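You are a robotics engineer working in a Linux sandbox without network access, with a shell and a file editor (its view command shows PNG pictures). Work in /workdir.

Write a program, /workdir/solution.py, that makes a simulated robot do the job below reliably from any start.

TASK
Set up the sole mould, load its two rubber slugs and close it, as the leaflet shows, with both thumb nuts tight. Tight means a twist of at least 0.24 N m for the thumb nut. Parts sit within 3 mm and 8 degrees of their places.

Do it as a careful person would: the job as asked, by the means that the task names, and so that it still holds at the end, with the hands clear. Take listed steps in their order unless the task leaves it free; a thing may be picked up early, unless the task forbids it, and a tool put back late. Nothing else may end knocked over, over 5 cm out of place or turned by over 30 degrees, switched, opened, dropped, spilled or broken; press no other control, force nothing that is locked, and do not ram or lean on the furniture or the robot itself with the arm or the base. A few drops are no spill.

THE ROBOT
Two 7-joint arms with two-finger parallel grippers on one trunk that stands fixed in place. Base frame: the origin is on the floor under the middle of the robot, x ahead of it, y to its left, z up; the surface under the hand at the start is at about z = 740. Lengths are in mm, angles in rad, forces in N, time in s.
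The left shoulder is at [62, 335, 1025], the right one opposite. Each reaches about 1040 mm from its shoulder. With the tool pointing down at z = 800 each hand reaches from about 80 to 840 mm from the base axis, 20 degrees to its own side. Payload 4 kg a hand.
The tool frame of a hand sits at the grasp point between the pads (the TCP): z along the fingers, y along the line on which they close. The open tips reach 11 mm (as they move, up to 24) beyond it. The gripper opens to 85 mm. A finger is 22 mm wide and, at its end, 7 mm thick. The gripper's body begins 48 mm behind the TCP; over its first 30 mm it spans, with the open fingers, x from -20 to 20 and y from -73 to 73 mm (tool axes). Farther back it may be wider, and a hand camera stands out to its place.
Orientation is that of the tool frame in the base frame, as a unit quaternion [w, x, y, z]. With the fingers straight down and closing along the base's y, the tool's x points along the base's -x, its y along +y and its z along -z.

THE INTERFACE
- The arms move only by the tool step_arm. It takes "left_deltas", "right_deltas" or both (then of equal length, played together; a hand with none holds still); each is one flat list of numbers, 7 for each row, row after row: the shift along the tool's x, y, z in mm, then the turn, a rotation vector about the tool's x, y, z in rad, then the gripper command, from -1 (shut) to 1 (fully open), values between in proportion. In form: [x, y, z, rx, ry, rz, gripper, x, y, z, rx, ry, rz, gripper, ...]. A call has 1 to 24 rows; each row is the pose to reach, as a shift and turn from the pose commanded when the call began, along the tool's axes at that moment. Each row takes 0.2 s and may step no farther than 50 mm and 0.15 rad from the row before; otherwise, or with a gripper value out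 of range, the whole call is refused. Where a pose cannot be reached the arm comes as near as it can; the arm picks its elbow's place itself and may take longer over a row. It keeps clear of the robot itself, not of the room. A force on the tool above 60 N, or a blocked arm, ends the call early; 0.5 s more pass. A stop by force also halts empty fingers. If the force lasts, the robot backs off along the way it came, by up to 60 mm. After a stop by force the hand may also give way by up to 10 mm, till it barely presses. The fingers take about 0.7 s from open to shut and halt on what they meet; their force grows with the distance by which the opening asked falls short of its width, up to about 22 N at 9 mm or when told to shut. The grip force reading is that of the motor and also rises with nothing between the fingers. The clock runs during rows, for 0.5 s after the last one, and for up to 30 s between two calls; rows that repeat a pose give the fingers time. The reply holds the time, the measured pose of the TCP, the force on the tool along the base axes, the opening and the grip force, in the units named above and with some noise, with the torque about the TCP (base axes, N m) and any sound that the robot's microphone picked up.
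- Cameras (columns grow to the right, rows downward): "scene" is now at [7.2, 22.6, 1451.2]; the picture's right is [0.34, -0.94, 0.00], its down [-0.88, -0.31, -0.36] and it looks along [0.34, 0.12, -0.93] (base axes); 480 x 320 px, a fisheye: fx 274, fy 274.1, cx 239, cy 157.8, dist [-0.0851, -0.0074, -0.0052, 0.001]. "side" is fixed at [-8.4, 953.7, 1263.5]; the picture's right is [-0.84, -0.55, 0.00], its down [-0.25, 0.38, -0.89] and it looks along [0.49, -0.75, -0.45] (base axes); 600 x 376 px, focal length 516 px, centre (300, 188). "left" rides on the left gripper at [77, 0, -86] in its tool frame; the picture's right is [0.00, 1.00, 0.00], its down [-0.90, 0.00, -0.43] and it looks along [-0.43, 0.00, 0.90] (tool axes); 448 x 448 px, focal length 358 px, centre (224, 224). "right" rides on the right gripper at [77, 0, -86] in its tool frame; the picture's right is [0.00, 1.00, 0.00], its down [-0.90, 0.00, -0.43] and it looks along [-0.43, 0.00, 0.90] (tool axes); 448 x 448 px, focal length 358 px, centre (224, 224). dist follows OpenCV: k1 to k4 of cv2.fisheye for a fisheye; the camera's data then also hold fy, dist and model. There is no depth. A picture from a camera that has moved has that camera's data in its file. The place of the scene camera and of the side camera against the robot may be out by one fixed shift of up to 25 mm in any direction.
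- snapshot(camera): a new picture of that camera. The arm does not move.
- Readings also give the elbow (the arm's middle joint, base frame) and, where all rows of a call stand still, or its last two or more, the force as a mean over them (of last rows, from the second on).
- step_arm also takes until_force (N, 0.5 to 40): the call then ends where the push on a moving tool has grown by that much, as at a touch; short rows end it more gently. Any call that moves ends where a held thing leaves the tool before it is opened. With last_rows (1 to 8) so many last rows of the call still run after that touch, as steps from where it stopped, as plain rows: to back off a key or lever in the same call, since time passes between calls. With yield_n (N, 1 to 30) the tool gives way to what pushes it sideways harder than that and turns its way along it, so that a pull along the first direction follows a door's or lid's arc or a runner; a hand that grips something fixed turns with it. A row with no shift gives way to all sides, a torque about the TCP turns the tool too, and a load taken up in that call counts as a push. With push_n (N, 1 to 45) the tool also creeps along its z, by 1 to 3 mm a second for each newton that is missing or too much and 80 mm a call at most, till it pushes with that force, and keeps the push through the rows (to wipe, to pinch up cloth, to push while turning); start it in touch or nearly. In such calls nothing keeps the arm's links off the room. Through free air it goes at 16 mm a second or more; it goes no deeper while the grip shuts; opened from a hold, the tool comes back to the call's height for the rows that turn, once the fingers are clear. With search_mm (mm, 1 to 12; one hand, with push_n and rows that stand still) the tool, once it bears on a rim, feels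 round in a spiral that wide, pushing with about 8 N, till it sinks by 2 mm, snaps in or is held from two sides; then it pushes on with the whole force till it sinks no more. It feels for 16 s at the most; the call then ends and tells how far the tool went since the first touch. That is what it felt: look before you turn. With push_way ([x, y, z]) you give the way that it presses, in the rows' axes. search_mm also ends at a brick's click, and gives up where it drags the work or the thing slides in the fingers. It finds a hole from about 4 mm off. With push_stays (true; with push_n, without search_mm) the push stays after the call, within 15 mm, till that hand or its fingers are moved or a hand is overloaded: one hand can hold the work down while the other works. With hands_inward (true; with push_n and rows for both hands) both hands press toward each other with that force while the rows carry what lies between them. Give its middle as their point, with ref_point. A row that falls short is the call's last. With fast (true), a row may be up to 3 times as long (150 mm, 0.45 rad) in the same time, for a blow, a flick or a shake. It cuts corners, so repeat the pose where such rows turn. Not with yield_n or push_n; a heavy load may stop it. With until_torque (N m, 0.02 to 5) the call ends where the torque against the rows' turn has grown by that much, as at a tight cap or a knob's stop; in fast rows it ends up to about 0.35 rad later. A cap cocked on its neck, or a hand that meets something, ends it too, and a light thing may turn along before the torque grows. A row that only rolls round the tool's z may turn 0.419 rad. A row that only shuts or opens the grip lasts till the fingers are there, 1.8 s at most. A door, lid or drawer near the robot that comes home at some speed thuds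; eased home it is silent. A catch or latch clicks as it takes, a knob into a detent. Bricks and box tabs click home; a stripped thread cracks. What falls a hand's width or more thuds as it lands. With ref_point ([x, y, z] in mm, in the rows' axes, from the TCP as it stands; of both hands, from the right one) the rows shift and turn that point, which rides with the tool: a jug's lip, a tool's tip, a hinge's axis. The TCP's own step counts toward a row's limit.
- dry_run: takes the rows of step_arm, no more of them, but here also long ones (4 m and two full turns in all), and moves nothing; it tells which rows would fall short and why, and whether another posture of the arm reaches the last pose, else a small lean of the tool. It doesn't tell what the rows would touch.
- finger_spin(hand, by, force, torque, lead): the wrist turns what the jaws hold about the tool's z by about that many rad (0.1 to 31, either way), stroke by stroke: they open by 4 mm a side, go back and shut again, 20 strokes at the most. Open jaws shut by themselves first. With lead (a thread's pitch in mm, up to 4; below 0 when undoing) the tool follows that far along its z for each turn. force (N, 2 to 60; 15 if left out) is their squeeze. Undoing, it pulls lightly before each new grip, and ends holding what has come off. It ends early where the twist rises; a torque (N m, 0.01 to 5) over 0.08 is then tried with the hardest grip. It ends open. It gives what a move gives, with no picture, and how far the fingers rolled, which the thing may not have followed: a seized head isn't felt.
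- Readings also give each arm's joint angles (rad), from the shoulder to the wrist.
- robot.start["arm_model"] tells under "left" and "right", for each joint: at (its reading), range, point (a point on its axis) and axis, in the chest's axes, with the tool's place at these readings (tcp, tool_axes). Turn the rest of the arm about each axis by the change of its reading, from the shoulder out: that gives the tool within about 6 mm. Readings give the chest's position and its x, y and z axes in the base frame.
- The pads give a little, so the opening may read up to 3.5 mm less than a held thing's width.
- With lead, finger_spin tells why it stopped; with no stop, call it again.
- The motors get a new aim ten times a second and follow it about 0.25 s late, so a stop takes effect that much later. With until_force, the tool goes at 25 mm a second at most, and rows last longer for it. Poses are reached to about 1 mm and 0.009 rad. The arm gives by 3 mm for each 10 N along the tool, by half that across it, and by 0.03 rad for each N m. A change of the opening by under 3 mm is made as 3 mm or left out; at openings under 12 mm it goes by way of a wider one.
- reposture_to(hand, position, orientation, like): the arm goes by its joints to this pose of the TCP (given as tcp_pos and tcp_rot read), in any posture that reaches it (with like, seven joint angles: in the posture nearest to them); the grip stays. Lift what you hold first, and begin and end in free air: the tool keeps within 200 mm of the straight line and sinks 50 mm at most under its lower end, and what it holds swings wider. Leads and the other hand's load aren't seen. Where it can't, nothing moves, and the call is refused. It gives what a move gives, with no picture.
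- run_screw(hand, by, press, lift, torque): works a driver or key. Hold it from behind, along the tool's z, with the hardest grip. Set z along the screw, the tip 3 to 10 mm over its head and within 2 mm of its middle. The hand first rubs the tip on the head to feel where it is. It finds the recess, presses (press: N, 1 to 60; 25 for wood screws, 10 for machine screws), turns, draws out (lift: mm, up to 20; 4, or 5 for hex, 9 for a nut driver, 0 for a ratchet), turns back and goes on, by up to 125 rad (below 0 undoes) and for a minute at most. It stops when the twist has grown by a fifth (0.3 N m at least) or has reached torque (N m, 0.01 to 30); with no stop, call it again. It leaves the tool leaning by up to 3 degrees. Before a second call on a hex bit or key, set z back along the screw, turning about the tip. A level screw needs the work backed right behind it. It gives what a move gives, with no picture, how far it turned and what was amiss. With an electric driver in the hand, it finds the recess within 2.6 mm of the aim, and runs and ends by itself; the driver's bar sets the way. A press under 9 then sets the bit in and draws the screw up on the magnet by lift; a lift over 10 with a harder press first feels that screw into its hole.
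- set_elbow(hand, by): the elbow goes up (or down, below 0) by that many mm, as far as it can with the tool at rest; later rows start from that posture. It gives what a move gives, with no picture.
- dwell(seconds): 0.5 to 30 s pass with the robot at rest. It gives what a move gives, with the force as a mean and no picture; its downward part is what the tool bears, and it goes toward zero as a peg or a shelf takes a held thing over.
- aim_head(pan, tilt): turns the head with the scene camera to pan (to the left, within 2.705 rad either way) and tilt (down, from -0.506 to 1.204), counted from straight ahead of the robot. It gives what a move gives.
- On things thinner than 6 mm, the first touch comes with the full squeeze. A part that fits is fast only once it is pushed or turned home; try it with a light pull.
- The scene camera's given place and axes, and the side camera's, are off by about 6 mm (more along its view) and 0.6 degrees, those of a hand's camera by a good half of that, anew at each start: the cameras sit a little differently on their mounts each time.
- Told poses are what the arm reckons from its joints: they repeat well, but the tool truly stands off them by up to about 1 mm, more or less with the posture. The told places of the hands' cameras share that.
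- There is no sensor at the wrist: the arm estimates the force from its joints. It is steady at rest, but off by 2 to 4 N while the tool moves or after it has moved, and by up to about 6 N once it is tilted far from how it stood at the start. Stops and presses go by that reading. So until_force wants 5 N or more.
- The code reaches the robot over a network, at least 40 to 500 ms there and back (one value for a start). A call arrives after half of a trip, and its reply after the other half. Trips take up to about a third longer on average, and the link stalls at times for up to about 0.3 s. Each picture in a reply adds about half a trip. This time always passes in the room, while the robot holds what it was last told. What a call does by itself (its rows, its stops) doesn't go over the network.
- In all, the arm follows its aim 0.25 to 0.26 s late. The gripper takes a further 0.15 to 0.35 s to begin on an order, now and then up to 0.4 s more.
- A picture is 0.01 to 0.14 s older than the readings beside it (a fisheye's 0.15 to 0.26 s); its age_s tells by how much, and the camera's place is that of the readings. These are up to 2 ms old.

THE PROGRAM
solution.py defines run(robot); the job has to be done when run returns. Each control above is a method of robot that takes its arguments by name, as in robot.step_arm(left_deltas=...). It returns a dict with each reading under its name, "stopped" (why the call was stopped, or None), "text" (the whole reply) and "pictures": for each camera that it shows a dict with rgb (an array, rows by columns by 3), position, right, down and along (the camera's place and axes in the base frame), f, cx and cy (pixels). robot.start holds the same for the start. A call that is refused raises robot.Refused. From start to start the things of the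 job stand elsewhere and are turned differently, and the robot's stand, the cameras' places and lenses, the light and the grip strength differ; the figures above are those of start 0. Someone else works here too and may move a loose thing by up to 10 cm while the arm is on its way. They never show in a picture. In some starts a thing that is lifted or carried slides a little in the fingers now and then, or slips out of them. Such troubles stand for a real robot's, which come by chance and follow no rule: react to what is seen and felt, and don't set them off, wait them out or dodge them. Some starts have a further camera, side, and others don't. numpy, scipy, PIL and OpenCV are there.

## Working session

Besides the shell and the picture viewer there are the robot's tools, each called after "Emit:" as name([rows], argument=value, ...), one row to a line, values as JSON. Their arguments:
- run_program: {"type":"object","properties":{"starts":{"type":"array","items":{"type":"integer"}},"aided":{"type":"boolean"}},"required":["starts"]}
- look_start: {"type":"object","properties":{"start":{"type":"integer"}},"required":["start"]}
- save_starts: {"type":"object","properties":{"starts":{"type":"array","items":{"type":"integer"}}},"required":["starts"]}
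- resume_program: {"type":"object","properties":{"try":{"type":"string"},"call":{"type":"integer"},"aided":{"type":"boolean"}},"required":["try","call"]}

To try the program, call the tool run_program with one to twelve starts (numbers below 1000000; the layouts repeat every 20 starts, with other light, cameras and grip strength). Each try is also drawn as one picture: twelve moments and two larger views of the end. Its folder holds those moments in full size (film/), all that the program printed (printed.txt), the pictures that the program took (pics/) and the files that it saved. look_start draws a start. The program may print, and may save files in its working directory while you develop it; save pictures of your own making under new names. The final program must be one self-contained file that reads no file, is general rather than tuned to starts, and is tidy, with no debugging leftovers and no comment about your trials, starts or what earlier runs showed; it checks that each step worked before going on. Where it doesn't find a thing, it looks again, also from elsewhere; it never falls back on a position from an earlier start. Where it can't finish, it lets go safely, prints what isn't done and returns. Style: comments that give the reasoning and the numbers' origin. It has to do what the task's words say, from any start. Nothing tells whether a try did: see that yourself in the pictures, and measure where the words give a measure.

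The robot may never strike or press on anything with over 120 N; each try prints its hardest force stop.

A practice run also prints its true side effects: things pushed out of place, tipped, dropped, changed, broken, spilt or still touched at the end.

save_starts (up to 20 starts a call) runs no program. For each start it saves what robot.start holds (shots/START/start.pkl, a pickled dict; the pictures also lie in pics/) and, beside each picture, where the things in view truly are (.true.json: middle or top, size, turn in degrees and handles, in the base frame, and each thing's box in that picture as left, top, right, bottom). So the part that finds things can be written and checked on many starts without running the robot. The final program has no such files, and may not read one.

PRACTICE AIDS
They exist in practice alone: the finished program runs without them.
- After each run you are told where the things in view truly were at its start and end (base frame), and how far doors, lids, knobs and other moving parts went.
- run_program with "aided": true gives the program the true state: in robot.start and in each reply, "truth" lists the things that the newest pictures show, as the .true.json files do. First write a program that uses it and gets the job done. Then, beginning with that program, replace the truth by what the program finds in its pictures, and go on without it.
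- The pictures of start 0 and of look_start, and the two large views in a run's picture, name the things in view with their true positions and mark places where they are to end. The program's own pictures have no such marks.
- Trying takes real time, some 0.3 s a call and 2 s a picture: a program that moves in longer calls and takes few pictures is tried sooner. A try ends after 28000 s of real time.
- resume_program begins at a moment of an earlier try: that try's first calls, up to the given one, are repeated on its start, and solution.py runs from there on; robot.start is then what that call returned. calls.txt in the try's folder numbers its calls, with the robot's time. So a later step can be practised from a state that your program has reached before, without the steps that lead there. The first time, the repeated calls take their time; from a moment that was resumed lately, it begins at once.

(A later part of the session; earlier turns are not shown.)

```bash
cd /workdir && cat src/e_hand.py src/f_plan.py
```

```text
# ----------------------------------------------------------------------------
# The arms
# ----------------------------------------------------------------------------
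UPPER_ARM, FOREARM, HAND_LENGTH = 421.0, 314.4, 309.4  # between the joints of arm_model
ROW_TURN = 7.0  # 24 such rows stay under half a turn, where a rotation vector would wrap


def surface(solids, step):
    points = []
    for solid in solids:
        spans = zip(solid.corners.min(0), solid.corners.max(0))
        grid = np.array(list(itertools.product(*[np.linspace(a, b, int((b - a) / step) + 2) for a, b in spans])))
        depth = -(grid @ solid.planes[:, :3].T + solid.planes[:, 3]).max(1)
        points += [solid.corners, grid[(depth > -0.1) & (depth < step / 3)]]
    return np.vstack(points)


# Palm, motor housing, camera and wrist in tool axes, measured in pictures of the hand.
BODY = surface([block((-20, 20), (-25, 25), (-79, -47)), block((-53, 40), (-38, 38), (-127, -79)),
                block((40, 99), (-16, 16), (-127, -79)), block((-50, 80), (-50, 50), (-360, -127))], 25)


@functools.lru_cache(None)
def finger_points(width):
    solids = finger_solids(width)
    return np.vstack([surface(solids[0::3] + solids[1::3], 7), surface(solids[2::3], 14)])


def headroom(relief, poses, width, margin):
    """Least height of the hand over all that is within margin of it, for each pose."""
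    return np.minimum(relief.headroom(poses, finger_points(round(width)), margin),
                      relief.headroom(poses, BODY, margin + 9) - 5)


def straight(start, end, step):
    distance, angle = gap(start, end)
    n = int(max(distance / step, angle / ROW_TURN)) + 1
    return [blend(start, end, (i + 1) / n) for i in range(n)]


def flight(start, end, via, extra_turn):
    """Poses from start to end, turning evenly about the vertical; at a via point the fingers hang down."""
    places = np.array([start[:3, 3], *via, end[:3, 3]])
    leans = np.array([swing(-UP, start[:3, 2]), *[np.zeros(3) for _ in via], swing(-UP, end[:3, 2])])
    upright = spin(-leans[0]) @ start[:3, :3]
    yaw = wrap(heading(spin(-leans[-1]) @ end[:3, 0]) - heading(upright[:, 0])) + extra_turn
    rows = np.maximum(norm(np.diff(places, axis=0)) / 35, norm(np.diff(leans, axis=0)) / 4) + 0.01
    knots = np.r_[0, np.cumsum(rows)] / rows.sum()
    fastest = abs(yaw) + (norm(np.diff(leans, axis=0)) / np.diff(knots)).max()
    s = np.linspace(0, 1, int(max(rows.sum(), fastest / ROW_TURN)) + 2)
    places, leans = [np.transpose([np.interp(s, knots, column) for column in a.T]) for a in (places, leans)]
    poses = np.tile(np.eye(4), (len(s), 1, 1))
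    poses[:, :3, 3], poses[:, :3, :3] = places, spin(leans) @ spin(np.outer(s * yaw, UP)) @ upright
    return poses


class Hand:
    def __init__(self, robot, side):
        self.robot, self.side = robot, side
        self.sign = sign = 1 if side == "left" else -1
        self.shoulder = np.add(robot.start["chest position"], (62, 335 * sign, 0))
        self.park = pose((300, 580 * sign, 1020)) @ turn(z=-90) @ DOWN  # beyond the other hand's reach
        self.barred = []  # poses at which the arm has stuck
        self.opening = 85.0
        self.load, self.span = None, 0.0  # the thing in the fingers, with its pose in tool axes, and its width
        self.read(robot.start)
        # A picture's told place strays from the told tool by up to 1.6 mm, so the camera is reckoned from the tool.
        picture = robot.start["pictures"][side]
        axes = Rotation.from_matrix(np.transpose([picture[axis] for axis in ("right", "down", "along")]))
        self.told_camera = self.camera = inv(self.pose) @ pose(picture["position"], axes.as_matrix())
        self.gains, self.pads = np.ones(3, np.float32), None

    def read(self, reply, aim=None):
        """Take the readings, and keep track of the commanded pose, from which all rows count.

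        After an early end it is only known to be near the measured one. Joint
        friction scatters single readings by 0.5 mm, so later ones are averaged in.
        """
        def reading(name):
            return np.array(reply[f"{self.side}_{name}"], float)

        self.pose = pose(reading("tcp_pos"), Rotation.from_quat(np.roll(reading("tcp_rot"), -1)).as_matrix())
        self.width, self.force, self.elbow = float(reading("gripper_width")), reading("contact_force"), reading("elbow")
        self.joints = reading("joint angles")
        self.readings = 0 if aim is None else self.readings + 1
        self.aim = self.pose if aim is None else blend(aim, self.pose, max(1 / self.readings, 0.2))

    def posture(self, poses):
        """With the elbow up: its place, the wrist's distance, and the angles of the last three joints."""
        x, z = poses[..., :3, 0], poses[..., :3, 2]
        wrist = poses[..., :3, 3] - HAND_LENGTH * z - self.shoulder
        out, d = unit(wrist), np.clip(norm(wrist), 110, 735)[..., None]
        along = (UPPER_ARM ** 2 - FOREARM ** 2 + d ** 2) / (2 * d)
        elbow = along * out + np.sqrt(UPPER_ARM ** 2 - along ** 2) * unit(UP - out * out[..., 2:])
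        forearm = unit(wrist - elbow)
        hinge = np.cross(forearm, z)
        roll = angle_between(np.cross(z, hinge), x) * np.where(dot(hinge, x) < 0, self.sign, -self.sign)
        return (elbow + self.shoulder, norm(wrist), angle_between(hinge, np.cross(UP, out)),
                angle_between(forearm, z), roll)

    def strain(self, poses, with_roll=True):
        """0 for an easy pose, 1 near the arm's limits.

        The elbow's range allows 245 to 735 mm from shoulder to wrist; the wrist
        bends by 117 degrees and rolls by 175, and is singular when straight.
        The other arm, when parked, stands upright at its shoulder and its hand.
        """
        elbow, distance, twist, bend, roll = self.posture(poses)
        place, wrist = poses[..., :3, 3], poses[..., :3, 3] - HAND_LENGTH * poses[..., :3, 2]
        apart = np.min([norm(point[..., :2] - post[:2] * (1, -1)) for post in (self.shoulder, self.park[:3, 3])
                        for point in (place, wrist, (wrist + elbow) / 2)], axis=0)
        terms = [(distance - 640) / 80, (330 - distance) / 70, (twist - 50) / 40, (bend - 95) / 17, (35 - bend) / 20,
                 (abs(roll) - 110) / 42 * with_roll, (230 - apart) / 60, 0 * roll]
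        for T in self.barred:
            terms.append(2 - norm(place - T[:3, 3]) / 60 - angle_between(poses[..., :3, 0], T[:3, 0]) / 40)
        return np.max(terms, axis=0)

    def play(self, poses, **options):
        """Run through poses, one to a row. Returns False if the arm did not get to the last."""
        for i in range(0, len(poses), 24):
            some = np.array(poses[i:i + 24])
            moves = inv(self.aim) @ some
            rows = np.c_[moves[:, :3, 3], np.radians(rotvec(moves[:, :3, :3])), [self.opening / 42.5 - 1] * len(some)]
            reply = self.robot.step_arm(**{f"{self.side}_deltas": rows.ravel().tolist()}, **options)
            early = reply["stopped"] or "push_n" in options or any("reach" in key for key in reply)
            self.read(reply, None if early else some[-1])
            if self.load and self.width < self.span - 5:
                raise Dropped(f"the {self.load.shape.name} left the fingers")
            if early:
                return False
        return True

    def move(self, goal, step=15):
        """A short straight move through free air."""
        for _ in range(3):
            self.play(straight(self.aim, goal, step) + [goal])
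            distance, angle = gap(self.pose, goal)
            if distance < 0.9 and angle < 0.6:
                return
            self.aim, self.readings = self.pose, 1
        if distance > 3 or angle > 2:
            raise Trouble(f"the {self.side} arm does not get to its pose")

    def feel(self, goal, force):
        """Go slowly to goal; True if something was met on the way. Short rows end it gently."""
        return not self.play(straight(self.aim, goal, 2.5), until_force=force)

    def sink(self, goal, force, slow=()):
        """Go straight down on to goal; True if something was met on the way.

        A stop takes effect 0.25 s late, so rows are short near the heights in slow, where a touch is likely.
        """
        heights = [self.aim[2, 3] - goal[2, 3]]
        while heights[-1] > 0:
            heights.append(max(heights[-1] - (1.2 if any(-3 < heights[-1] - h < 5 for h in slow) else 3.5), 0))
        return not self.play([raised(goal, height) for height in heights], until_force=force)

    def grip(self, opening):
        self.opening = min(opening, 85.0)
        self.play([self.aim])

    def route(self, start, end, relief, load, width, roll=None):
        """Poses that go up, across and down, no higher than needed; None if the arm cannot follow any.

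        A load is carried low, so that a slip does no harm, but 40 mm up, which
        clears all but the tallest parts wherever they may have been put.
        Empty fingers stay above those too. The wrist's roll, where it has been
        read, tells which way round the hand must turn to stay off its stop.
        """
        limit = max(1.1, *(self.strain(np.array([start, end]), False) + 0.1))
        middle = (start[:3, 3] + end[:3, 3]) / 2
        detours = [[middle + (x, y, 0)] for x in (0, -120, 120, -240) for y in (0, -120, 120)]
        found = []
        for via in [[]] + detours:
            for extra_turn in (0, 360, -360):
                poses = flight(start, end, via, extra_turn)
                rolls = np.degrees(np.unwrap(np.radians(self.posture(poses)[-1])))
                rolls = abs(rolls + (0 if roll is None else 360 * round((roll - rolls[0]) / 360)))
                if rolls[-1] > 180 or rolls.max() > max(155, rolls[0], rolls[-1]) + 8:
                    continue
                if load:
                    points = apply(load.pose, load.shape.edges[::2, :3])
                    lift = np.maximum(14 - np.minimum(relief.headroom(poses, points, 21), headroom(relief, poses, width, 21)),
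                                      TABLE + 40 - (poses[:, 2, :3] @ points.T + poses[:, 2, 3:]).min(1))
                else:
                    lift = np.maximum(20 - headroom(relief, poses, width, 21), TABLE + 100 - poses[:, 2, 3])
                apart = abs(np.subtract.outer(*[np.arange(len(poses))] * 2))
                poses[:, 2, 3] = (poses[:, 2, 3] + np.maximum(lift, 0) - 15 * np.maximum(apart - 1, 0)).max(1)
                if self.strain(poses, False).max() < limit:
                    found.append((len(poses) + lift.max() / 5, poses))
            if found and not via and lift.max() < 130:
                break
        if not found:
            return None
        poses = min(found, key=lambda entry: entry[0])[1]
        # The arm follows a row late; a repeated pose keeps it from cutting the corners.
        return straight(start, poses[0], 30) + list(poses) + [poses[-1]] + straight(poses[-1], end, 25) + [end]

    def travel(self, goal, relief):
        trail = [self.aim]
        for _ in range(3):
            poses = self.route(self.aim, goal, relief, self.load, self.width, np.degrees(self.joints[6]))
            if poses is None:
                break
            arrived = self.play(poses)
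            # The arm lets its elbow drift, and then meets limits that it need not.
            if norm(self.posture(self.pose)[0] - self.elbow) > 70:
                self.read(self.robot.set_elbow(hand=self.side, by=200), self.aim if arrived else None)
            if arrived:
                distance, angle = gap(self.pose, goal)
                return self.move(goal) if distance > 0.9 or angle > 0.6 else None
            trail += poses[:np.argmin([np.dot(gap(T, self.pose), (1, 5)) for T in poses])] + [self.aim]
        # The way it came is the one sure way out of a corner.
        if len(trail) > 1:
            self.barred.append(self.pose)
            self.play([T for a, b in zip(trail[::-1], trail[-2::-1]) for T in straight(a, b, 45)])
        raise Trouble(f"the {self.side} arm finds no way")

    def retire(self, relief):
        """Go to the parking place. An upper arm that is twisted round would soon run its shoulder into a stop."""
        if gap(self.pose, self.park)[0] > 10:
            self.travel(self.park, relief)
        if abs(self.joints[2]) > 1.4:
            self.read(self.robot.reposture_to(
                hand=self.side, position=self.park[:3, 3].tolist(),
                orientation=np.roll(Rotation.from_matrix(self.park[:3, :3]).as_quat(), 1).tolist(),
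                like=[-0.8, 0.12, 0.0, 1.82, 0.0, 1.2, 0.82 - 1.57 * self.sign]))  # its angles there with the elbow up

    def picture(self):
        return self.robot.snapshot(camera=self.side)["pictures"][self.side]

    def view(self):
        return View(self.picture(), self)

    def viewpoint(self, point, height, relief, sides):
        """The cost and the pose of the best look at a point from that height.

        Sides are the headings in which the camera should best stand off the hand.
        """
        centred = DOWN @ shift(0.477 * height - 77, 0, 86 - height)  # the camera looks 25.5 degrees aslant
        yaws, leans = np.array(list(itertools.product(range(0, 360, 15), (0, -13, 13, -26, 26)))).T
        poses = np.array([pose(point) @ turn(z=yaw + 180) @ turn(y=lean) @ centred for yaw, lean in zip(yaws, leans)])
        cramped = np.maximum(20 - headroom(relief, poses, 85, 21), 0)
        poses[:, 2, 3] += cramped
        sight = point + np.linspace(0.15, 1, 18)[:, None, None] * (poses[:, :3] @ (77, 0, -86, 1) - point)
        hidden = (relief.under(sight, 6) > sight[..., 2] + 5).any(0)
        strain = self.strain(poses)
        costs = (abs(wrap(np.subtract.outer(yaws, sides))).min(1) / 50 + abs(leans) / 26 + (leans < 0) * 0.3
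                 + cramped / 30 + 3 * hidden + np.where(strain < 1, strain, np.inf))
        return costs.min(), poses[costs.argmin()]


# ----------------------------------------------------------------------------
# Which hand takes which part, how, and where to
# ----------------------------------------------------------------------------
class Seat:
    """A place in the mould. A part first meets its pins, or a hole that wide, at the height entry above it."""

    def __init__(self, shape, x, y, z, entry, hole=0):
        self.shape, self.entry, self.hole = shape, entry, hole
        self.pose = shift(x, y, z) @ pose(shape.origin)


# The leaflet's steps. The insert goes first while there is room for the fingers
# on both its sides. The halves are held apart by their play on the pins, or the
# second catches on the first. A nut comes to rest on the start of the thread.
STEPS = [
    [Seat(INSERT, 0, 0, 0, 7)], [Seat(HEEL, 0, 0, 0, 7)], [Seat(TOE, 0, 0, 0, 7)],
    [Seat(CORE_PIN, x, y, 0, 10, 11) for x, y in CORE_HOLES],
    [Seat(SLUG, x, y, 10, 0) for x, y in ((-43.5, 0), (43.5, 0))],
    [Seat(GUIDE_PIN, x, y, -16, 16, 10.4) for x, y in GUIDE_HOLES],
    [Seat(SILVER, 0, 0.8, 0, 42)], [Seat(RED, 0, -0.8, 0, 42)],
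    [Seat(LID, 0, 0, 26, 34)],
    [Seat(COLLAR, x, y, 34, 26) for x, y in STUDS],
    [Seat(NUT, x, y, 53.5, 6.5) for x, y in STUDS],
]
ON_COLLAR = 44  # the height of a nut that is screwed home

# Where the middle between the fingertips may go (x, y, z as drawn), the heading
# of the pads, the part's width there, and a cost. The tips stay 2 mm or more
# above whatever is beside the part in the mould.
HOLDS = {
    INSERT: [(0, 0, 2, 90, 23.8, 0), (0, 9, 2, 90, 23.8, 0.8), (0, -9, 2, 90, 23.8, 0.8), (0, -0.3, 2, 0, 54, 2.5)],
    HEEL: [(-42, -0.1, 2, 0, 47.6, 0), (-45, 0, 2, 90, 65, 2.5)],
    TOE: [(38, 0.1, 2, 0, 59.1, 0), (45, 3, 2, 90, 65, 2.5)],
    SILVER: [(0, 39.8, 13, 0, 26.5, 0), (-20, 38.6, 13, 0, 27, 1.5)],
    RED: [(0, -40.2, 13, 0, 25.3, 0), (-20, -39.2, 13, 0, 25.5, 1.5), (20, -41, 13, 0, 22.5, 1.5)],
    LID: [(0, 0, 26, 0, 16.1, 0)],
    CORE_PIN: [(0, 0, 12.5, 0, 9.9, 0), (0, 0, 16, 0, 9.9, 1), (5, 0, 12.5, 0, 9.9, 1), (-5, 0, 12.5, 0, 9.9, 1)],
    GUIDE_PIN: [(0, 0, 32, 0, 9.9, 0), (0, 0, 43, 0, 9.9, 1)],
    SLUG: [(0, 0, 2.5, 0, 26, 0), (5, 0, 2.5, 0, 26, 1), (-5, 0, 2.5, 0, 26, 1)],
    COLLAR: [(0, 0, 2, 0, 23.3, 0), (5, 0, 2, 0, 23.3, 1), (-5, 0, 2, 0, 23.3, 1)],
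    NUT: [(0, 0, 4, 0, 31.3, 0), (0, 0, 10.5, 0, 31.3, 1.5)],
}
PAD = 11.0  # half a finger's width


class Grip:
    """A way to hold a thing: the tool's pose in the thing's own axes."""

    def __init__(self, tool, width, cost=0.0):
        self.tool, self.width, self.cost = tool, width, cost


def make_grip(shape, x, y, z, yaw, pitch, width, cost):
    """A pitch leans the hand about the line on which it closes."""
    tips = pose(-shape.origin) @ shift(x, y, z) @ turn(z=yaw) @ turn(y=pitch) @ DOWN
    return Grip(tips @ shift(z=-tip(width)), width, cost)


def top_grips(shape):
    return [make_grip(shape, x, y, z + PAD * np.sin(np.radians(abs(pitch))), yaw + back, pitch, width, cost + abs(pitch) / 15)
            for x, y, z, yaw, width, cost in HOLDS[shape] for pitch in (0, -14, 14, -26, 26)
            for back in ((0, 180) if shape.repeats else (0,))]


def side_grips(shape):
    """For a round thing on its side. To stand it up, the hand leans one way in taking it and
    the other way in setting it down; the pads' corners have to clear the table both times."""
    if shape.repeats:
        return []
    width, length, found = HOLDS[shape][0][4], shape.size[2], []
    for pitch in (35, 45, 55, 90, 135):
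        sin, cos = np.sin(np.radians(pitch)), np.cos(np.radians(pitch))
        beyond = min(width / 2 - 1.2 - PAD * abs(cos), 4 * sin)
        z = max(1.5 + PAD * sin, length / 2 - 6 * cos)
        heights = {90: (length / 2, length / 2 - 5, length / 2 + 5), 135: (length - 1.5 - PAD * sin,)}.get(pitch, (z,))
        if shape is GUIDE_PIN and pitch < 90:
            heights = (17.5 + PAD * sin,)  # above the 16 mm that go into the base
        found += [make_grip(shape, -side * beyond, 0, z, 0, side * pitch, width, 3) for side in (-1, 1) for z in heights]
    return found


def twins(shape, T):
    """The poses in which a thing looks as it does in T."""
    if shape.repeats:
        return np.array([T @ turn(z=angle) for angle in range(0, 360, shape.repeats)])
    if 2 < lean(T) < 178:
        T = T @ turn(z=heading(T[2]))  # begin where the fingers close along a level line
    ends = (np.eye(4), UPSIDE_DOWN) if shape in (CORE_PIN, SLUG, COLLAR) else (np.eye(4),)
    return np.array([T @ end @ turn(z=angle) for end in ends for angle in range(0, 360, 15)])


def backed_off(tools, distance):
    """Tool poses moved as steeply upwards as the pads can slide along what is between them."""
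    closing = tools[..., :3, 1]
    out = tools.copy()
    out[..., :3, 3] += distance * unit(UP - closing * closing[..., 2:])
    return out


class Site:
    """Where a thing is to be taken or left, in any of some poses, with the fingers wider by any of spares."""

    def __init__(self, what, poses, others, spares, cost=0.0):
        self.what, self.poses, self.spares, self.cost = what, poses, spares, cost
        self.relief = Relief(others, around(poses[0, :3, 3], 130), 1.5)

    def room(self, tools, width):
        """By how much each tool pose may be out before a finger hits something, and the opening for it."""
        best, opening = np.full(len(tools), -1.0), np.zeros(len(tools))
        way = np.vstack([backed_off(tools, distance) for distance in (0, 15, 35)])
        for spare in self.spares:
            alive = self.relief.headroom(tools, finger_points(round(width)), 0) > 0.3
            for margin in (0, 1.5, 3, 4.5, 7.5):
                alive &= (self.relief.headroom(way, finger_points(round(width + spare)), margin) > 0.3).reshape(3, -1).all(0)
                better = alive & (min(margin, spare / 2) > best)
                best[better], opening[better] = min(margin, spare / 2), width + spare
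        return best, opening

    def stances(self, hands, grip, relief):
        """The thing's poses that allow this grip, the openings, and the costs for each hand."""
        tools = self.poses @ grip.tool
        strains = np.array([np.maximum(hand.strain(tools), hand.strain(raised(tools, 70))) for hand in hands])
        usable = (strains < 1).any(0) & (tools[:, 2, 2] < -0.5) & (relief.headroom(tools, BODY, 6) > 5)
        if not usable.any():
            return self.poses[:0], np.zeros(0), strains[:, :0]
        tools, strains = tools[usable], strains[:, usable]
        margin, opening = self.room(tools, grip.width)
        costs = self.cost + 5 / (1 + np.maximum(margin, 0)) + 3 * abs(tools[:, 2, 1]) + 1.5 * strains ** 2
        return self.poses[usable], opening, np.where((strains < 1) & (margin >= 0), costs, np.inf)


class Plan:
    def __init__(self, cost, hand, grip, thing, lying, opening, seat, goal):
        self.cost, self.hand, self.grip, self.thing, self.opening, self.seat = cost, hand, grip, thing, opening, seat
        self.lying, self.goal = lying, goal  # the thing's pose before and after
        self.take, self.leave = lying @ grip.tool, goal @ grip.tool


def cheapest(hands, scene, sources, targets, choice):
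    """The best plan to bring one of the sources to one of the targets by a choice of grips, or None."""
    relief, plans = Relief(scene.things()), []
    for grip in sorted(choice, key=lambda grip: grip.cost):
        if len(plans) > 8 and grip.cost + 1.5 > min(plan.cost for plan in plans):
            break
        takes = [(site, *site.stances(hands, grip, relief)) for site in sources]
        takes = [take for take in takes if np.isfinite(take[-1]).any()]
        leaves = [(site, *site.stances(hands, grip, relief)) for site in targets if takes]
        for (source, lying, opening, first), (target, goals, _, second) in itertools.product(takes, leaves):
            for i, hand in enumerate(hands):
                # Small turns and short ways are preferred, so a hand keeps to the plan that it has begun.
                tools = lying @ grip.tool
                costs = (grip.cost + first[i] + norm(tools[:, :3, 3] - hand.pose[:3, 3]) / 1500
                         + np.minimum(angle_between(tools[:, :3, 0], hand.pose[:3, 0]), 30) / 100)[:, None] + second[i]
                costs += angle_between(tools[:, None, :3, 0], (goals @ grip.tool)[:, :3, 0]) / 300
                if np.isfinite(costs).any():
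                    a, b = np.unravel_index(costs.argmin(), costs.shape)
                    plans.append(Plan(costs[a, b], hand, grip, source.what, lying[a], opening[a], target.what, goals[b]))
    for plan in sorted(plans, key=lambda plan: plan.cost)[:20]:
        load = Thing(plan.thing.shape, inv(plan.grip.tool))
        if plan.hand.route(plan.take, raised(plan.leave, 45), Relief(scene.things(plan.thing)), load, plan.grip.width):
            return plan
    return None


def free_sites(hands, scene, thing, rest):
    """Some level, empty places within easy reach of both hands, for a thing to wait in the given attitude."""
    others, shape = scene.things(thing), thing.shape
    relief, mould = Relief(others), scene.mould()
    lowest = cv2.erode(relief.height, relief.disc(6))
    spots = relief.grid[::6, ::6].reshape(-1, 2)
    spots = spots[scene.on_table(spots, shape.radius + 25)]
    reach = np.array([norm(spots - hand.shoulder[:2]) for hand in hands])
    awkward = (np.maximum(reach - 560, 0).sum(0) + 2 * np.maximum(370 - reach, 0).sum(0)) / 100
    sites = []
    for yaw in (0, 90, -90, 180) if shape.repeats else (0,):
        poses = np.tile(mould @ turn(z=yaw) @ rest, (len(spots), 1, 1))
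        level = relief.under(spots)
        poses[:, :3, 3] = np.c_[spots, level + shape.depth(rest)]
        points = shape.edges[::3, :3] @ poses[:, :3, :3].transpose(0, 2, 1) + poses[:, None, :3, 3]
        even = (level < TABLE + 10) & (lowest[relief.cells(points)].min(1) > level - 1)
        crowded = [relief.under(points, margin).max(1) > level + 1 for margin in (12, 24, 39, 60)]
        costs = np.where(even & ~crowded[0], awkward + np.dot((1.5, 0.7, 0.3), crowded[1:]), np.inf)
        costs += abs(yaw) / 90 + norm(spots - thing.place[:2]) / 600 + 0.2 * RANDOM.random(len(spots))
        for _ in range(4):
            i = costs.argmin()
            if np.isfinite(costs[i]):
                turns = [twins(shape, pose(poses[i, :3, 3], spin(angle * UP) @ poses[i, :3, :3]))
                         for angle in (range(0, 360, 45) if rest is ON_SIDE else (0,))]
                sites.append(Site(None, np.vstack(turns), others, (8,), costs[i]))
                costs[norm(spots - spots[i]) < 90] = np.inf
    return sites


def make_plan(hands, scene, things, seats):
    """Straight into a seat if one grip serves both ends; else to a place from which the next try is easier."""
    shape = things[0].shape
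    every = top_grips(shape) + side_grips(shape)
    sources = [Site(thing, twins(shape, thing.pose), scene.things(thing), (16, 10, 6)) for thing in things]
    others = [thing for thing in scene.things() if thing not in things]
    targets = [Site(seat, twins(shape, scene.mould() @ seat.pose), others, (7,)) for seat in seats]
    # A slanting grip is too rough for a seat, but a guide pin is too slim to be stood on the table.
    plan = seats and cheapest(hands, scene, sources, targets, every if shape is GUIDE_PIN else top_grips(shape))
    for rest, source in itertools.product(rests(shape)[:2], sources):
        if not plan and (rest is not ON_SIDE or lean(source.what.pose) > 50):
            plan = cheapest(hands, scene, [source], free_sites(hands, scene, source.what, rest), every)
    return plan
```

```bash
cd /workdir && head -c 29000 src/g_job.py
```

```text
# ----------------------------------------------------------------------------
# The job
# ----------------------------------------------------------------------------
STAND_OFF = 40  # from here the camera has the whole of a small part in sight beyond the fingertips
HOVER = 12      # a load waits this far above its pins or holes while it is lined up
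TOUCH = 7       # N; the force reading wanders by up to 4 N while the arm moves
TORQUE = 0.36   # N m; half as much again as the 0.24 asked, as the reading wanders by 0.1
PATIENCE = 9   # rounds without a further part fitted, before the job is given up
PITCH = 1.5     # of the studs' thread


class Job:
    def __init__(self, robot):
        self.robot, self.scene = robot, Scene()
        self.hands = [Hand(robot, side) for side in ("left", "right")]
        self.lost_at = {}  # for a shape, where one of its kind was last missed
        self.sightings = {}  # for a hand, where it last saw the base
        self.surveyed = self.audit_due = False
        self.turns = []  # for each time that a nut was turned, whether it was tight already

    # ---- looking ----
    def go(self, hand, goal):
        """Only one hand is over the table at a time."""
        relief = Relief(self.scene.things())
        for other in self.hands:
            if other is not hand:
                other.retire(relief)
        hand.travel(goal, relief)

    def look(self, hands, point, height, sides):
        """A picture of a point by the hand that is best placed for it."""
        relief = Relief(self.scene.things())
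        options = [(*hand.viewpoint(point, height, relief, sides), hand) for hand in hands]
        cost, goal, hand = min(options, key=lambda option: option[0] + 1.5 * (gap(option[2].pose, option[2].park)[0] < 10))
        if not np.isfinite(cost):
            raise Trouble("no camera gets to that place")
        self.go(hand, goal)
        if hand.opening < 80:
            hand.grip(85)
        return hand.view()

    def look_twice(self, point, height):
        """Two pictures from sides a right angle or more apart, which between them show heights."""
        first = self.look(self.hands, point, height, range(0, 360, 15))
        side = heading(first.tool[:3, 0])
        return [first, self.look([first.hand], point, height, (side - 110, side + 110))]

    def survey(self):
        """Picture the whole table, calibrate the hand cameras on it and find the parts."""
        scene, views = self.scene, []
        aside, scene.fixtures, scene.loose = RANDOM.uniform(-15, 15), [], []  # a second survey sees from other places
        for hand in self.hands:
            hand.read(self.robot.set_elbow(hand=hand.side, by=200))
            hand.retire(Relief([]))
        # From 330 mm up a picture spans 400 mm; the last row leans outwards to see beyond the arm's reach.
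        rows = [(300, 1070, 12), (480, 1070, 12), (600, 1090, -10)]
        for hand, columns in zip(self.hands, ((200, 410, 620), (-40, -290))):
            for i, y in enumerate(columns):
                for x, z, tilt in rows[::-1] if i % 2 else rows:
                    x = min(x, 560) if y > 500 else x
                    yaw = min(0, heading((x + 77, y) - hand.shoulder[:2]) - 40)
                    self.go(hand, pose((x, y + aside, z)) @ turn(z=yaw) @ turn(y=tilt) @ DOWN @ shift(-77, 0, 86))
                    views.append(hand.view())
            own = [view for view in views if view.hand is hand]
            hand.gains = colour_gains([view.image for view in own])
            sight_pads(hand, own)
        scene.find_fixtures(self.hands, views)
        base, *racks = [thing.place for thing in scene.fixtures[:3]]
        for hand, point in zip(self.hands[::-1], (np.mean(racks, axis=0), base - 18 * UP)):
            views += [self.look([hand], point, 250, [heading(point - hand.shoulder) + side]) for side in (135, 45, -45, -135)]
        scene.sharpen(self.hands, views)
        scene.loose = scene.racked_pins()
        scene.discover(views, [shape for shape in PARTS if shape is not GUIDE_PIN])
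        self.surveyed = True
        note('survey', scene=scene, hands=self.hands)  #DEV

    def hunt(self, shape):
        """Look for one more loose thing of a shape, outwards from where it was missed."""
        scene = self.scene
        centre = self.lost_at.get(shape, scene.mould()[:3, 3])[:2]
        spots = centre + 170 * np.array(list(itertools.product(range(-5, 6), range(-8, 9))))
        spots = spots[scene.on_table(spots, -40)]
        known = len(scene.kind(shape))
        for spot in sorted(spots, key=lambda spot: norm(spot - centre)):
            if Relief([scene.fixture(LEAFLET)]).under(spot) > TABLE + 60:
                continue
            try:
                views = self.look_twice(np.r_[spot, TABLE + 15], 215 + shape.radius)
            except Trouble:
                continue
            scene.discover(views, [shape], around(spot, 140 + shape.radius))
            if len(scene.kind(shape)) > known:
                return
        raise Impossible(f"a {shape.name} is nowhere to be seen")

    def measure(self, thing, views):
        """Find a loose thing's exact pose in close pictures. Someone may have moved it meanwhile."""
        scene, shape = self.scene, thing.shape
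        others = scene.things(thing)
        scene.draw(views, others)
        found = settle(shape, views, thing.pose, others)
        # The last picture is taken from nearest the grasp, so it shares the arm's error there.
        T, *ratings = refine(shape, views[-1:], found.pose, stiffness((2, 2, 0.15, 0.3, 0.3, 1)))
        note('measure', Thing(shape, T, score(*ratings)), views=views, joint=found.score, moved=T[:3, 3] - thing.place, last=T[:3, 3] - found.place, ratings=ratings)  #DEV
        if min(found.score, score(*ratings)) < 0.45:
            self.miss(thing)
            raise Trouble(f"the {shape.name} is not where it was")
        thing.pose, thing.score = T, found.score

    def miss(self, thing):
        self.scene.loose.remove(thing)
        self.scene.missed.append(thing)
        self.lost_at[thing.shape] = thing.place

    def sight_mould(self, views):
        """The mould's axes as these pictures of one hand have them.

        The errors of arm and camera, about 1 mm, are the same for all in a
        picture and so drop out between a part and its seat. Where a load hides
        the base, the same hand's last sighting stands.
        """
        hand, base = views[-1].hand, self.scene.fixture(BASE).pose
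        last = self.sightings.get(hand, base)
        T = refine(BASE, views, last, stiffness((1.2, 1.2, 0.3, 0.1, 0.1, 0.25)), raised(last, base[2, 3] - last[2, 3]))[0]
        seen, distance = views[-1].match(unhidden(BASE, T, views[-1]), T[None])[:2]
        found = (seen * agreement(distance, 1.8)).sum()
        note('mould', Thing(BASE, T, found / max(seen.sum(), 1)), views=views, n=seen.sum(), off=offsets(T[None], base[None])[0][[0, 1, 2, 5]])  #DEV
        if found > 10 and found > 0.5 * seen.sum():
            last = self.sightings[hand] = pose(T[:3, 3], levelled(T)[:3, :3])
        elif seen.sum() > 60 and found < 0.3 * seen.sum():
            self.audit_due = True
            raise Trouble("the mould is not where it was")
        return last @ pose(-BASE.origin)

    def sight_load(self, hand, view, level=None):
        """Update where the load sits in the fingers; level is the height of its middle, if that is known."""
        shape, axes = hand.load.shape, view.tool[:3, :3]
        expected = view.tool @ hand.load.pose
        if level is not None:
            expected = raised(expected, level - expected[2, 3])
        fits = []
        # Held firm, it is where it was taken. If it has slid, then only along the pads.
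        for give, n in (((0.7, 0.3, 0.5, 0.4, 0.8, 1.5), 12), ((3, 0.3, 3, 0.5, 7, 1.5), 100)):
            known, seeds = stiffness(give, axes), scatter(expected, n, give, axes)
            if level is not None:
                known[2, 2], seeds[:, 2, 3] = 1 / 0.15 ** 2, level
            fits.append(refine(shape, [view], best_of(shape, [view], seeds, known, seeds[[0] * n]), known, expected))
        T, outline, _ = fits[1] if fits[1][1] > fits[0][1] + 0.1 else fits[0]
        note('load', Thing(shape, T, outline), views=[view], rated=[f[1] for f in fits], off=(offsets(T[None], (view.tool @ hand.load.pose)[None])[0].reshape(2, 3) @ axes).ravel())  #DEV
        hand.load.pose = inv(view.tool) @ T
        view.draw(shape.solids, T, 1.0)

    # ---- handling ----
    def fetch(self, things, seats):
        """Take hold of one of the things; returns the plan for it."""
        scene, shape = self.scene, things[0].shape
        plan = make_plan(self.hands, scene, things, seats)
        thing = plan.thing if plan else things[0]
        height = 150 + shape.radius
        if plan:
            side = heading(plan.take[:3, 0])
            views = [self.look([plan.hand], thing.place, height, (side - 80, side + 80))]
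        else:
            views = self.look_twice(thing.place, height)
            self.measure(thing, views)
            plan = make_plan(self.hands, scene, [thing], seats)
        for _ in range(4):
            if not plan:
                raise Trouble(f"no grip is free on the {shape.name}")
            note('plan', plan=plan)  #DEV
            hand, ready = plan.hand, backed_off(plan.take, STAND_OFF)
            distance, angle = gap(hand.pose, ready)
            if distance < 10 and angle < 12 and len(views) > 1:
                break
            hand.opening = plan.opening
            self.go(hand, ready)
            views.append(hand.view())
            self.measure(thing, views[-3:])
            plan = make_plan(self.hands, scene, [thing], seats)
        else:
            raise Trouble(f"the {shape.name} is hard to make out")
        hand.opening = plan.opening
        hand.move(ready)
        hand.feel(plan.take, TOUCH)
        short = gap(hand.pose, plan.take)[0]
        if short < 2.5:
            hand.grip(0)
        note('grasp', Thing(shape, plan.lying), short=short, width=hand.width, want=plan.grip.width, force=hand.force)  #DEV
        if short >= 2.5 or abs(hand.width - plan.grip.width) > 3.5:
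            hand.grip(plan.opening)
            hand.move(ready)
            raise Trouble(f"the fingers did not get round the {shape.name}")
        # Closing has centred the part between the pads.
        held = inv(hand.pose) @ plan.lying
        hand.load, hand.span = Thing(shape, shift(y=inv(plan.grip.tool)[1, 3] - held[1, 3]) @ held), hand.width
        scene.loose.remove(thing)
        if not self.over_mould(thing.place):
            hand.move(raised(hand.aim, 20), 5)
        elif not self.lift(hand, self.scene.mould()[2, 3] + 62 + shape.depth(thing.pose) - thing.place[2]):
            self.let_go(hand)
            raise Trouble(f"the {shape.name} is caught in the mould")
        return plan

    def line_up(self, plan, resting=None):
        """The tool's pose that puts the load in its place; resting is how high above that it stands on something."""
        hand, scene, shape = plan.hand, self.scene, plan.thing.shape
        view = hand.view()
        scene.draw([view], scene.things())
        self.sight_load(hand, view, None if resting is None else plan.goal[2, 3] + resting)
        goal = plan.goal
        if plan.seat:
            goal = self.sight_mould([view]) @ inv(scene.mould()) @ goal
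        if plan.seat and plan.seat.hole:
            # A plate has play on its dowels, so a pin is aimed at the hole itself.
            mouth = shift(*goal[:2, 3], goal[2, 3] - shape.size[2] / 2 + plan.seat.entry)
            goal = shift(*sight_rim(view, mouth, plan.seat.hole)[:2]) @ goal
        held = view.tool @ hand.load.pose
        if not shape.repeats:  # a round thing needs no turn about its axis
            goal = pose(goal[:3, 3], spin(swing(held[:3, 2], goal[:3, 2])) @ held[:3, :3])
        return goal @ inv(hand.load.pose)

    def deliver(self, plan):
        """Carry the load to its place, lower it until it stands there, and let go."""
        hand, shape, entry = plan.hand, plan.thing.shape, plan.seat.entry if plan.seat else 0
        self.go(hand, raised(plan.leave, entry + HOVER))
        goal, force = self.line_up(plan), TOUCH
        hand.move(raised(goal, entry + HOVER - 3))
        foot = shape.corners[shape.corners[:, 2] < 1.5 - shape.size[2] / 2]
        for attempt in range(8):
            if hand.pose[2, 3] < goal[2, 3] + entry + 3 or not hand.sink(raised(goal, entry + 3), TOUCH):
                note('near', err=hand.pose[:3, 3] - goal[:3, 3] - (entry + 3) * UP)  #DEV
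                hand.aim = hand.pose  # so the next rows make up for what joint friction has left
                hand.sink(raised(goal, -4), force, (4, entry + 4))
                if plan.seat and plan.seat.hole and 4 < hand.pose[2, 3] - goal[2, 3] < entry - 1.2:
                    note('binds', err=hand.pose[:3, 3] - goal[:3, 3], force=hand.force)  #DEV
                    hand.sink(raised(goal, -3), 2 * TOUCH, (3,))  # a pin is apt to bind just inside its hole
            short = hand.pose[2, 3] - goal[2, 3]
            note('down', err=hand.pose[:3, 3] - goal[:3, 3], force=hand.force, width=hand.width)  #DEV
            # A slug has no hole, so it is in place unless the touch shows that it has slid in the fingers.
            if not plan.seat or (short < 2 and (entry or short > -1.2 or attempt)):
                break
            # What a small part stands on tells its height, which one picture alone does not.
            stands = not shape.repeats and (-1.2 < short - entry < 2.5 or not entry)
            goal = self.line_up(plan, entry if stands else None)
            held = hand.pose @ hand.load.pose
            underside = abs(apply(held, foot * (1, 1, np.sign(held[2, 2])))[:, 2] - plan.goal[2, 3] + shape.size[2] / 2)
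            note('under', low=underside.min(), high=underside.max())  #DEV
            # A part that is on its pins or in its hole already only has to be eased.
            engaged = underside.max() < entry - 2.5
            if (engaged and underside.max() < 3.5) or not self.lift(hand, 6 if engaged else entry + 6 - underside.min()):
                break
            if shape.repeats:
                goal = self.line_up(plan)  # a long part tips in the fingers where it touches
            # Should the picture mislead, the later tries feel round its answer, by about the play in a hole.
            if attempt and entry:
                goal = shift(*circle(0.7 + 0.15 * attempt, n=8)[3 * attempt % 8]) @ goal
            if engaged:
                hand.feel(raised(goal, hand.pose[2, 3] - goal[2, 3]), 2 * TOUCH)
            else:
                hand.move(raised(goal, entry + 6))
            force = 2 * TOUCH if engaged else TOUCH
        else:
            raise Trouble(f"the {shape.name} does not go into its place")
        return self.let_go(hand)

    def lift(self, hand, height):
        """Draw the load straight up; False if it is caught, for the base would come with it."""
        return not hand.feel(raised(hand.aim, height), 2 * TOUCH)

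    def let_go(self, hand):
        thing = Thing(hand.load.shape, hand.pose @ hand.load.pose)
        self.scene.loose.append(thing)
        hand.load = None
        hand.grip(hand.width + 7.5)
        hand.move(backed_off(hand.aim, STAND_OFF), 8)
        return thing

    def sits(self, thing, seat, views):
        """Whether the pictures show the thing in the seat.

        A part on pins or in a hole is either home or far from it. A slug has
        to be seen well within the 3 mm allowed.
        """
        scene, shape = self.scene, thing.shape
        scene.draw(views, scene.things(thing))
        goal, known = scene.mould() @ seat.pose, stiffness((3, 3, 1, 2, 2, 3))
        T, *ratings = refine(shape, views, best_of(shape, views, scatter(goal, 12, (1, 1, 0.3, 0, 0, 0.5)), known), known, goal)
        for view in views:
            view.draw(shape.solids, T)
        off = inv(self.sight_mould(views) @ seat.pose) @ T
        note('seated', Thing(shape, T, score(*ratings)), views=views, off=off[:3, 3], turn=rotvec(off[:3, :3]), ratings=ratings)  #DEV
        return (score(*ratings) > 0.45 and norm(off[:2, 3]) < (3.5 if seat.entry else 2.2)
                and abs(off[2, 3]) < 3 and lean(off) < 5)

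    def book(self, thing, seat, fitted):
        scene = self.scene
        scene.fitted.pop(seat, None)
        scene.loose = [other for other in scene.loose if other is not thing]
        if fitted:
            scene.fitted[seat] = Thing(thing.shape, scene.mould() @ seat.pose)
        else:
            scene.loose.append(thing)
        return fitted

    def confirm(self, thing, seat, views):
        """Book a thing as fitted or as loose; it gets a second, closer look before it counts as loose."""
        return self.book(thing, seat, self.sits(thing, seat, views)
                         or self.sits(thing, seat, self.look_twice(thing.place, 150 + thing.shape.radius)))

    def audit(self):
        """Check the base, all fitted parts that can still be seen, and the seats that are next."""
        scene, base = self.scene, self.scene.fixture(BASE)
        views = self.look_twice(scene.mould()[:3, 3] + 15 * UP, 270)
        scene.draw(views, [*scene.fitted.values(), scene.fixture(LEAFLET)])
        # The lid may hide the stripe, so the outline alone has to show that the base has stayed.
        T, outline, _ = refine(BASE, views, base.pose, FLAT, scale=2.5)
        T = T if outline > 0.6 else find_base(views).pose
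        note('base', Thing(BASE, T, outline), views=views, moved=gap(T, base.pose))  #DEV
        if np.dot(gap(T, base.pose), (1, 2)) > 3:
            scene.move_mould(T)
            self.sightings = {}
        for seat, thing in list(scene.fitted.items()):
            scene.draw(views, scene.things(thing))
            if max(shown(view, thing) for view in views) > 0.7 and not self.confirm(thing, seat, views):
                print(f"a {thing.shape.name} has left its place")
        for seat in self.empty_seats():
            goal = Thing(seat.shape, scene.mould() @ seat.pose)
            thing = next((other for other in scene.loose if other.shape is seat.shape
                          and norm(other.place[:2] - goal.place[:2]) < 8), goal)
            if self.sits(thing, seat, views) and self.sits(thing, seat, self.look_twice(goal.place, 150 + seat.shape.radius)):
                self.book(thing, seat, True)
        self.audit_due = False

    def advance(self, seats):
        """Bring one part into one of the seats, or at least a stage nearer."""
        scene, shape = self.scene, seats[0].shape
        if len(scene.kind(shape)) < len(seats):
            self.hunt(shape)
        # Whatever lies astray on the mould has to go first.
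        things = [thing for thing in scene.loose if self.over_mould(thing.place)][:1]
        things = things or scene.kind(shape)[:len(seats)]
        plan = self.fetch(things, seats if things[0].shape is shape else [])
        thing = self.deliver(plan)
        if plan.seat and not self.confirm(thing, plan.seat, [plan.hand.view()]):
            raise Trouble(f"the {shape.name} does not sit right")
        self.audit_due |= bool(plan.seat) and shape is RED  # the last sight of the inside

    def over_mould(self, point, margin=0):
        return (abs(apply(inv(self.scene.mould()), point)[:2]) < BASE.size[:2] / 2 + margin).all()

    def set_down(self, hand):
        """Put a load that cannot be fitted on a free spot, as it is held."""
        load, scene = hand.load, self.scene
        thing = Thing(load.shape, hand.pose @ load.pose)
        # Reckoned 6 mm up, as the fingertips may stand out under a load that has slid.
        grip, relief = Grip(shift(z=6 * np.sign(thing.pose[2, 2])) @ inv(load.pose), hand.width), Relief(scene.things())
        options = []
        for rest in rests(load.shape)[:2]:
            for site in free_sites(self.hands, scene, thing, rest):
                goals, _, costs = site.stances([hand], grip, relief)
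                options += [(cost, goal) for cost, goal in zip(costs[0] + 9 * (rest is ON_SIDE), goals) if np.isfinite(cost)]
        if not options:
            raise Trouble(f"there is no room to put the {load.shape.name} down")
        goal = min(options, key=lambda option: option[0])[1]
        self.deliver(Plan(0, hand, grip, thing, thing.pose, 0, None, goal))

    def recover(self):
        """Leave both hands empty, and note where a part fell."""
        for hand in self.hands:
            self.audit_due |= self.surveyed and self.over_mould(hand.pose[:3, 3], 40)
            if hand.load and hand.width > hand.span - 5:
                self.set_down(hand)
            if hand.load:
                self.lost_at[hand.load.shape], hand.load = hand.pose[:3, 3], None

    def screw(self, seat):
        """Give the nut on a stud some two and a half turns; True if it was tight on its collar already.

        In longer spells of turning the hand drifts off the nut's height, so each begins with a new look.
        """
        scene = self.scene
        nut, seated = scene.fitted[seat], scene.mould()[2, 3] + ON_COLLAR + NUT.size[2] / 2
        site = Site(nut, twins(NUT, nut.pose), scene.things(nut), (12,))
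        plan = cheapest(self.hands, scene, [site], [site], [make_grip(NUT, 0, 0, 0, 0, 0, HOLDS[NUT][0][4], 0)])
        if not plan:
            raise Trouble("no grip is free on the thumb nut")
        hand = plan.hand
        hand.opening = plan.opening
        self.go(hand, raised(plan.take, STAND_OFF))
        if hand.feel(pose(self.sight_nut(hand, nut) - plan.lying[:3, 3]) @ plan.take, TOUCH):
            raise Trouble("the fingers did not get round the thumb nut")
        height = hand.pose[2, 3]  #DEV
        reply = self.robot.finger_spin(hand=hand.side, by=15.0, force=15, torque=TORQUE, lead=PITCH)
        hand.read(reply)
        rolled, stopped = reply["fingers rolled"], reply["stopped"] or ""
        note('spin', rolled=rolled, strokes=reply["strokes"], stopped=stopped[-22:], sunk=height - hand.pose[2, 3], xy=hand.pose[:2, 3] - nut.place[:2], force=hand.force)  #DEV
        nut.pose = raised(nut.pose, max(-PITCH * rolled / (2 * np.pi), min(seated - nut.place[2], 0)))
        hand.grip(max(hand.width, plan.opening))
        hand.move(raised(hand.aim, STAND_OFF))
        return "torque asked" in stopped and rolled < 0.5 and nut.place[2] < seated + 3

    def sight_nut(self, hand, nut):
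        """Update how far down its stud a nut is, and return its place as this hand sees it."""
        view = hand.view()
        self.scene.draw([view], self.scene.things(nut))
        known = stiffness((1.5, 1.5, 3, 0.3, 0.3, 1))
        T, *ratings = refine(NUT, [view], best_of(NUT, [view], scatter(nut.pose, 20, (1, 1, 2, 0, 0, 0)), known), known)
        note('nut', Thing(NUT, T, score(*ratings)), views=[view], off=T[:3, 3] - nut.place, z=T[2, 3] - 8 - self.scene.mould()[2, 3], lid=[(t['centre'], t['tilt']) for t in REC.truth or [] if 'lid' in t['name']])  #DEV
        if score(*ratings) < 0.45:
            raise Trouble("the thumb nut is not on its stud")
        nut.pose = raised(nut.pose, T[2, 3] - nut.place[2])
        return T[:3, 3]

    def tighten(self):
        """Turn the nuts by turns, so that the lid stays level, until each is found tight after the other."""
        self.turns.append(self.screw(STEPS[-1][len(self.turns) % 2]))

    def empty_seats(self):
        """Those of the first step that is not complete."""
        steps = ([seat for seat in step if seat not in self.scene.fitted] for step in STEPS)
        return next(filter(None, steps), [])

    def left_to_do(self):
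        if self.empty_seats():
            return f"the {self.empty_seats()[0].shape.name} and the parts after it are not fitted"
        return None if self.turns[-2:] == [True, True] else "the thumb nuts are not tight"

    def work(self):
        """Go on step by step; after any trouble, clear the hands and look again."""
        best, idle, upset = 0, 0, False
        while self.left_to_do() and idle < PATIENCE:
            try:
                if upset:
                    self.recover()
                upset = False
                if not self.surveyed:
                    self.survey()
                elif self.audit_due:
                    self.audit()
                elif self.empty_seats():
                    self.advance(self.empty_seats())
                else:
                    self.tighten()
            except (Trouble, self.robot.Refused) as trouble:
                print(f"{trouble}; trying again")
                note('TROUBLE', text=str(trouble))  #DEV
                upset = True
            # The nuts have 9 mm to go each, which with the checks makes eight spells of turning.
            progress = len(self.scene.fitted) + min(len(self.turns), 8)
            best, idle = max(best, progress), 0 if progress > best else idle + 1

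    def finish(self):
        """Put down whatever is still held, and take both hands away."""
        for _ in range(3):
            try:
                self.recover()
                for hand in self.hands:
                    hand.retire(Relief(self.scene.things()))
                return
            except (Trouble, self.robot.Refused) as trouble:
                print(f"{trouble}; trying again")


def run(robot):
    job = Job(robot)
    try:
        job.work()
    except Impossible as reason:
        print(f"Giving up: {reason}.")
    job.finish()
    undone = job.left_to_do()
    print(f"Not done: {undone}." if undone else "The mould is loaded and closed, and both thumb nuts are tight.")
```

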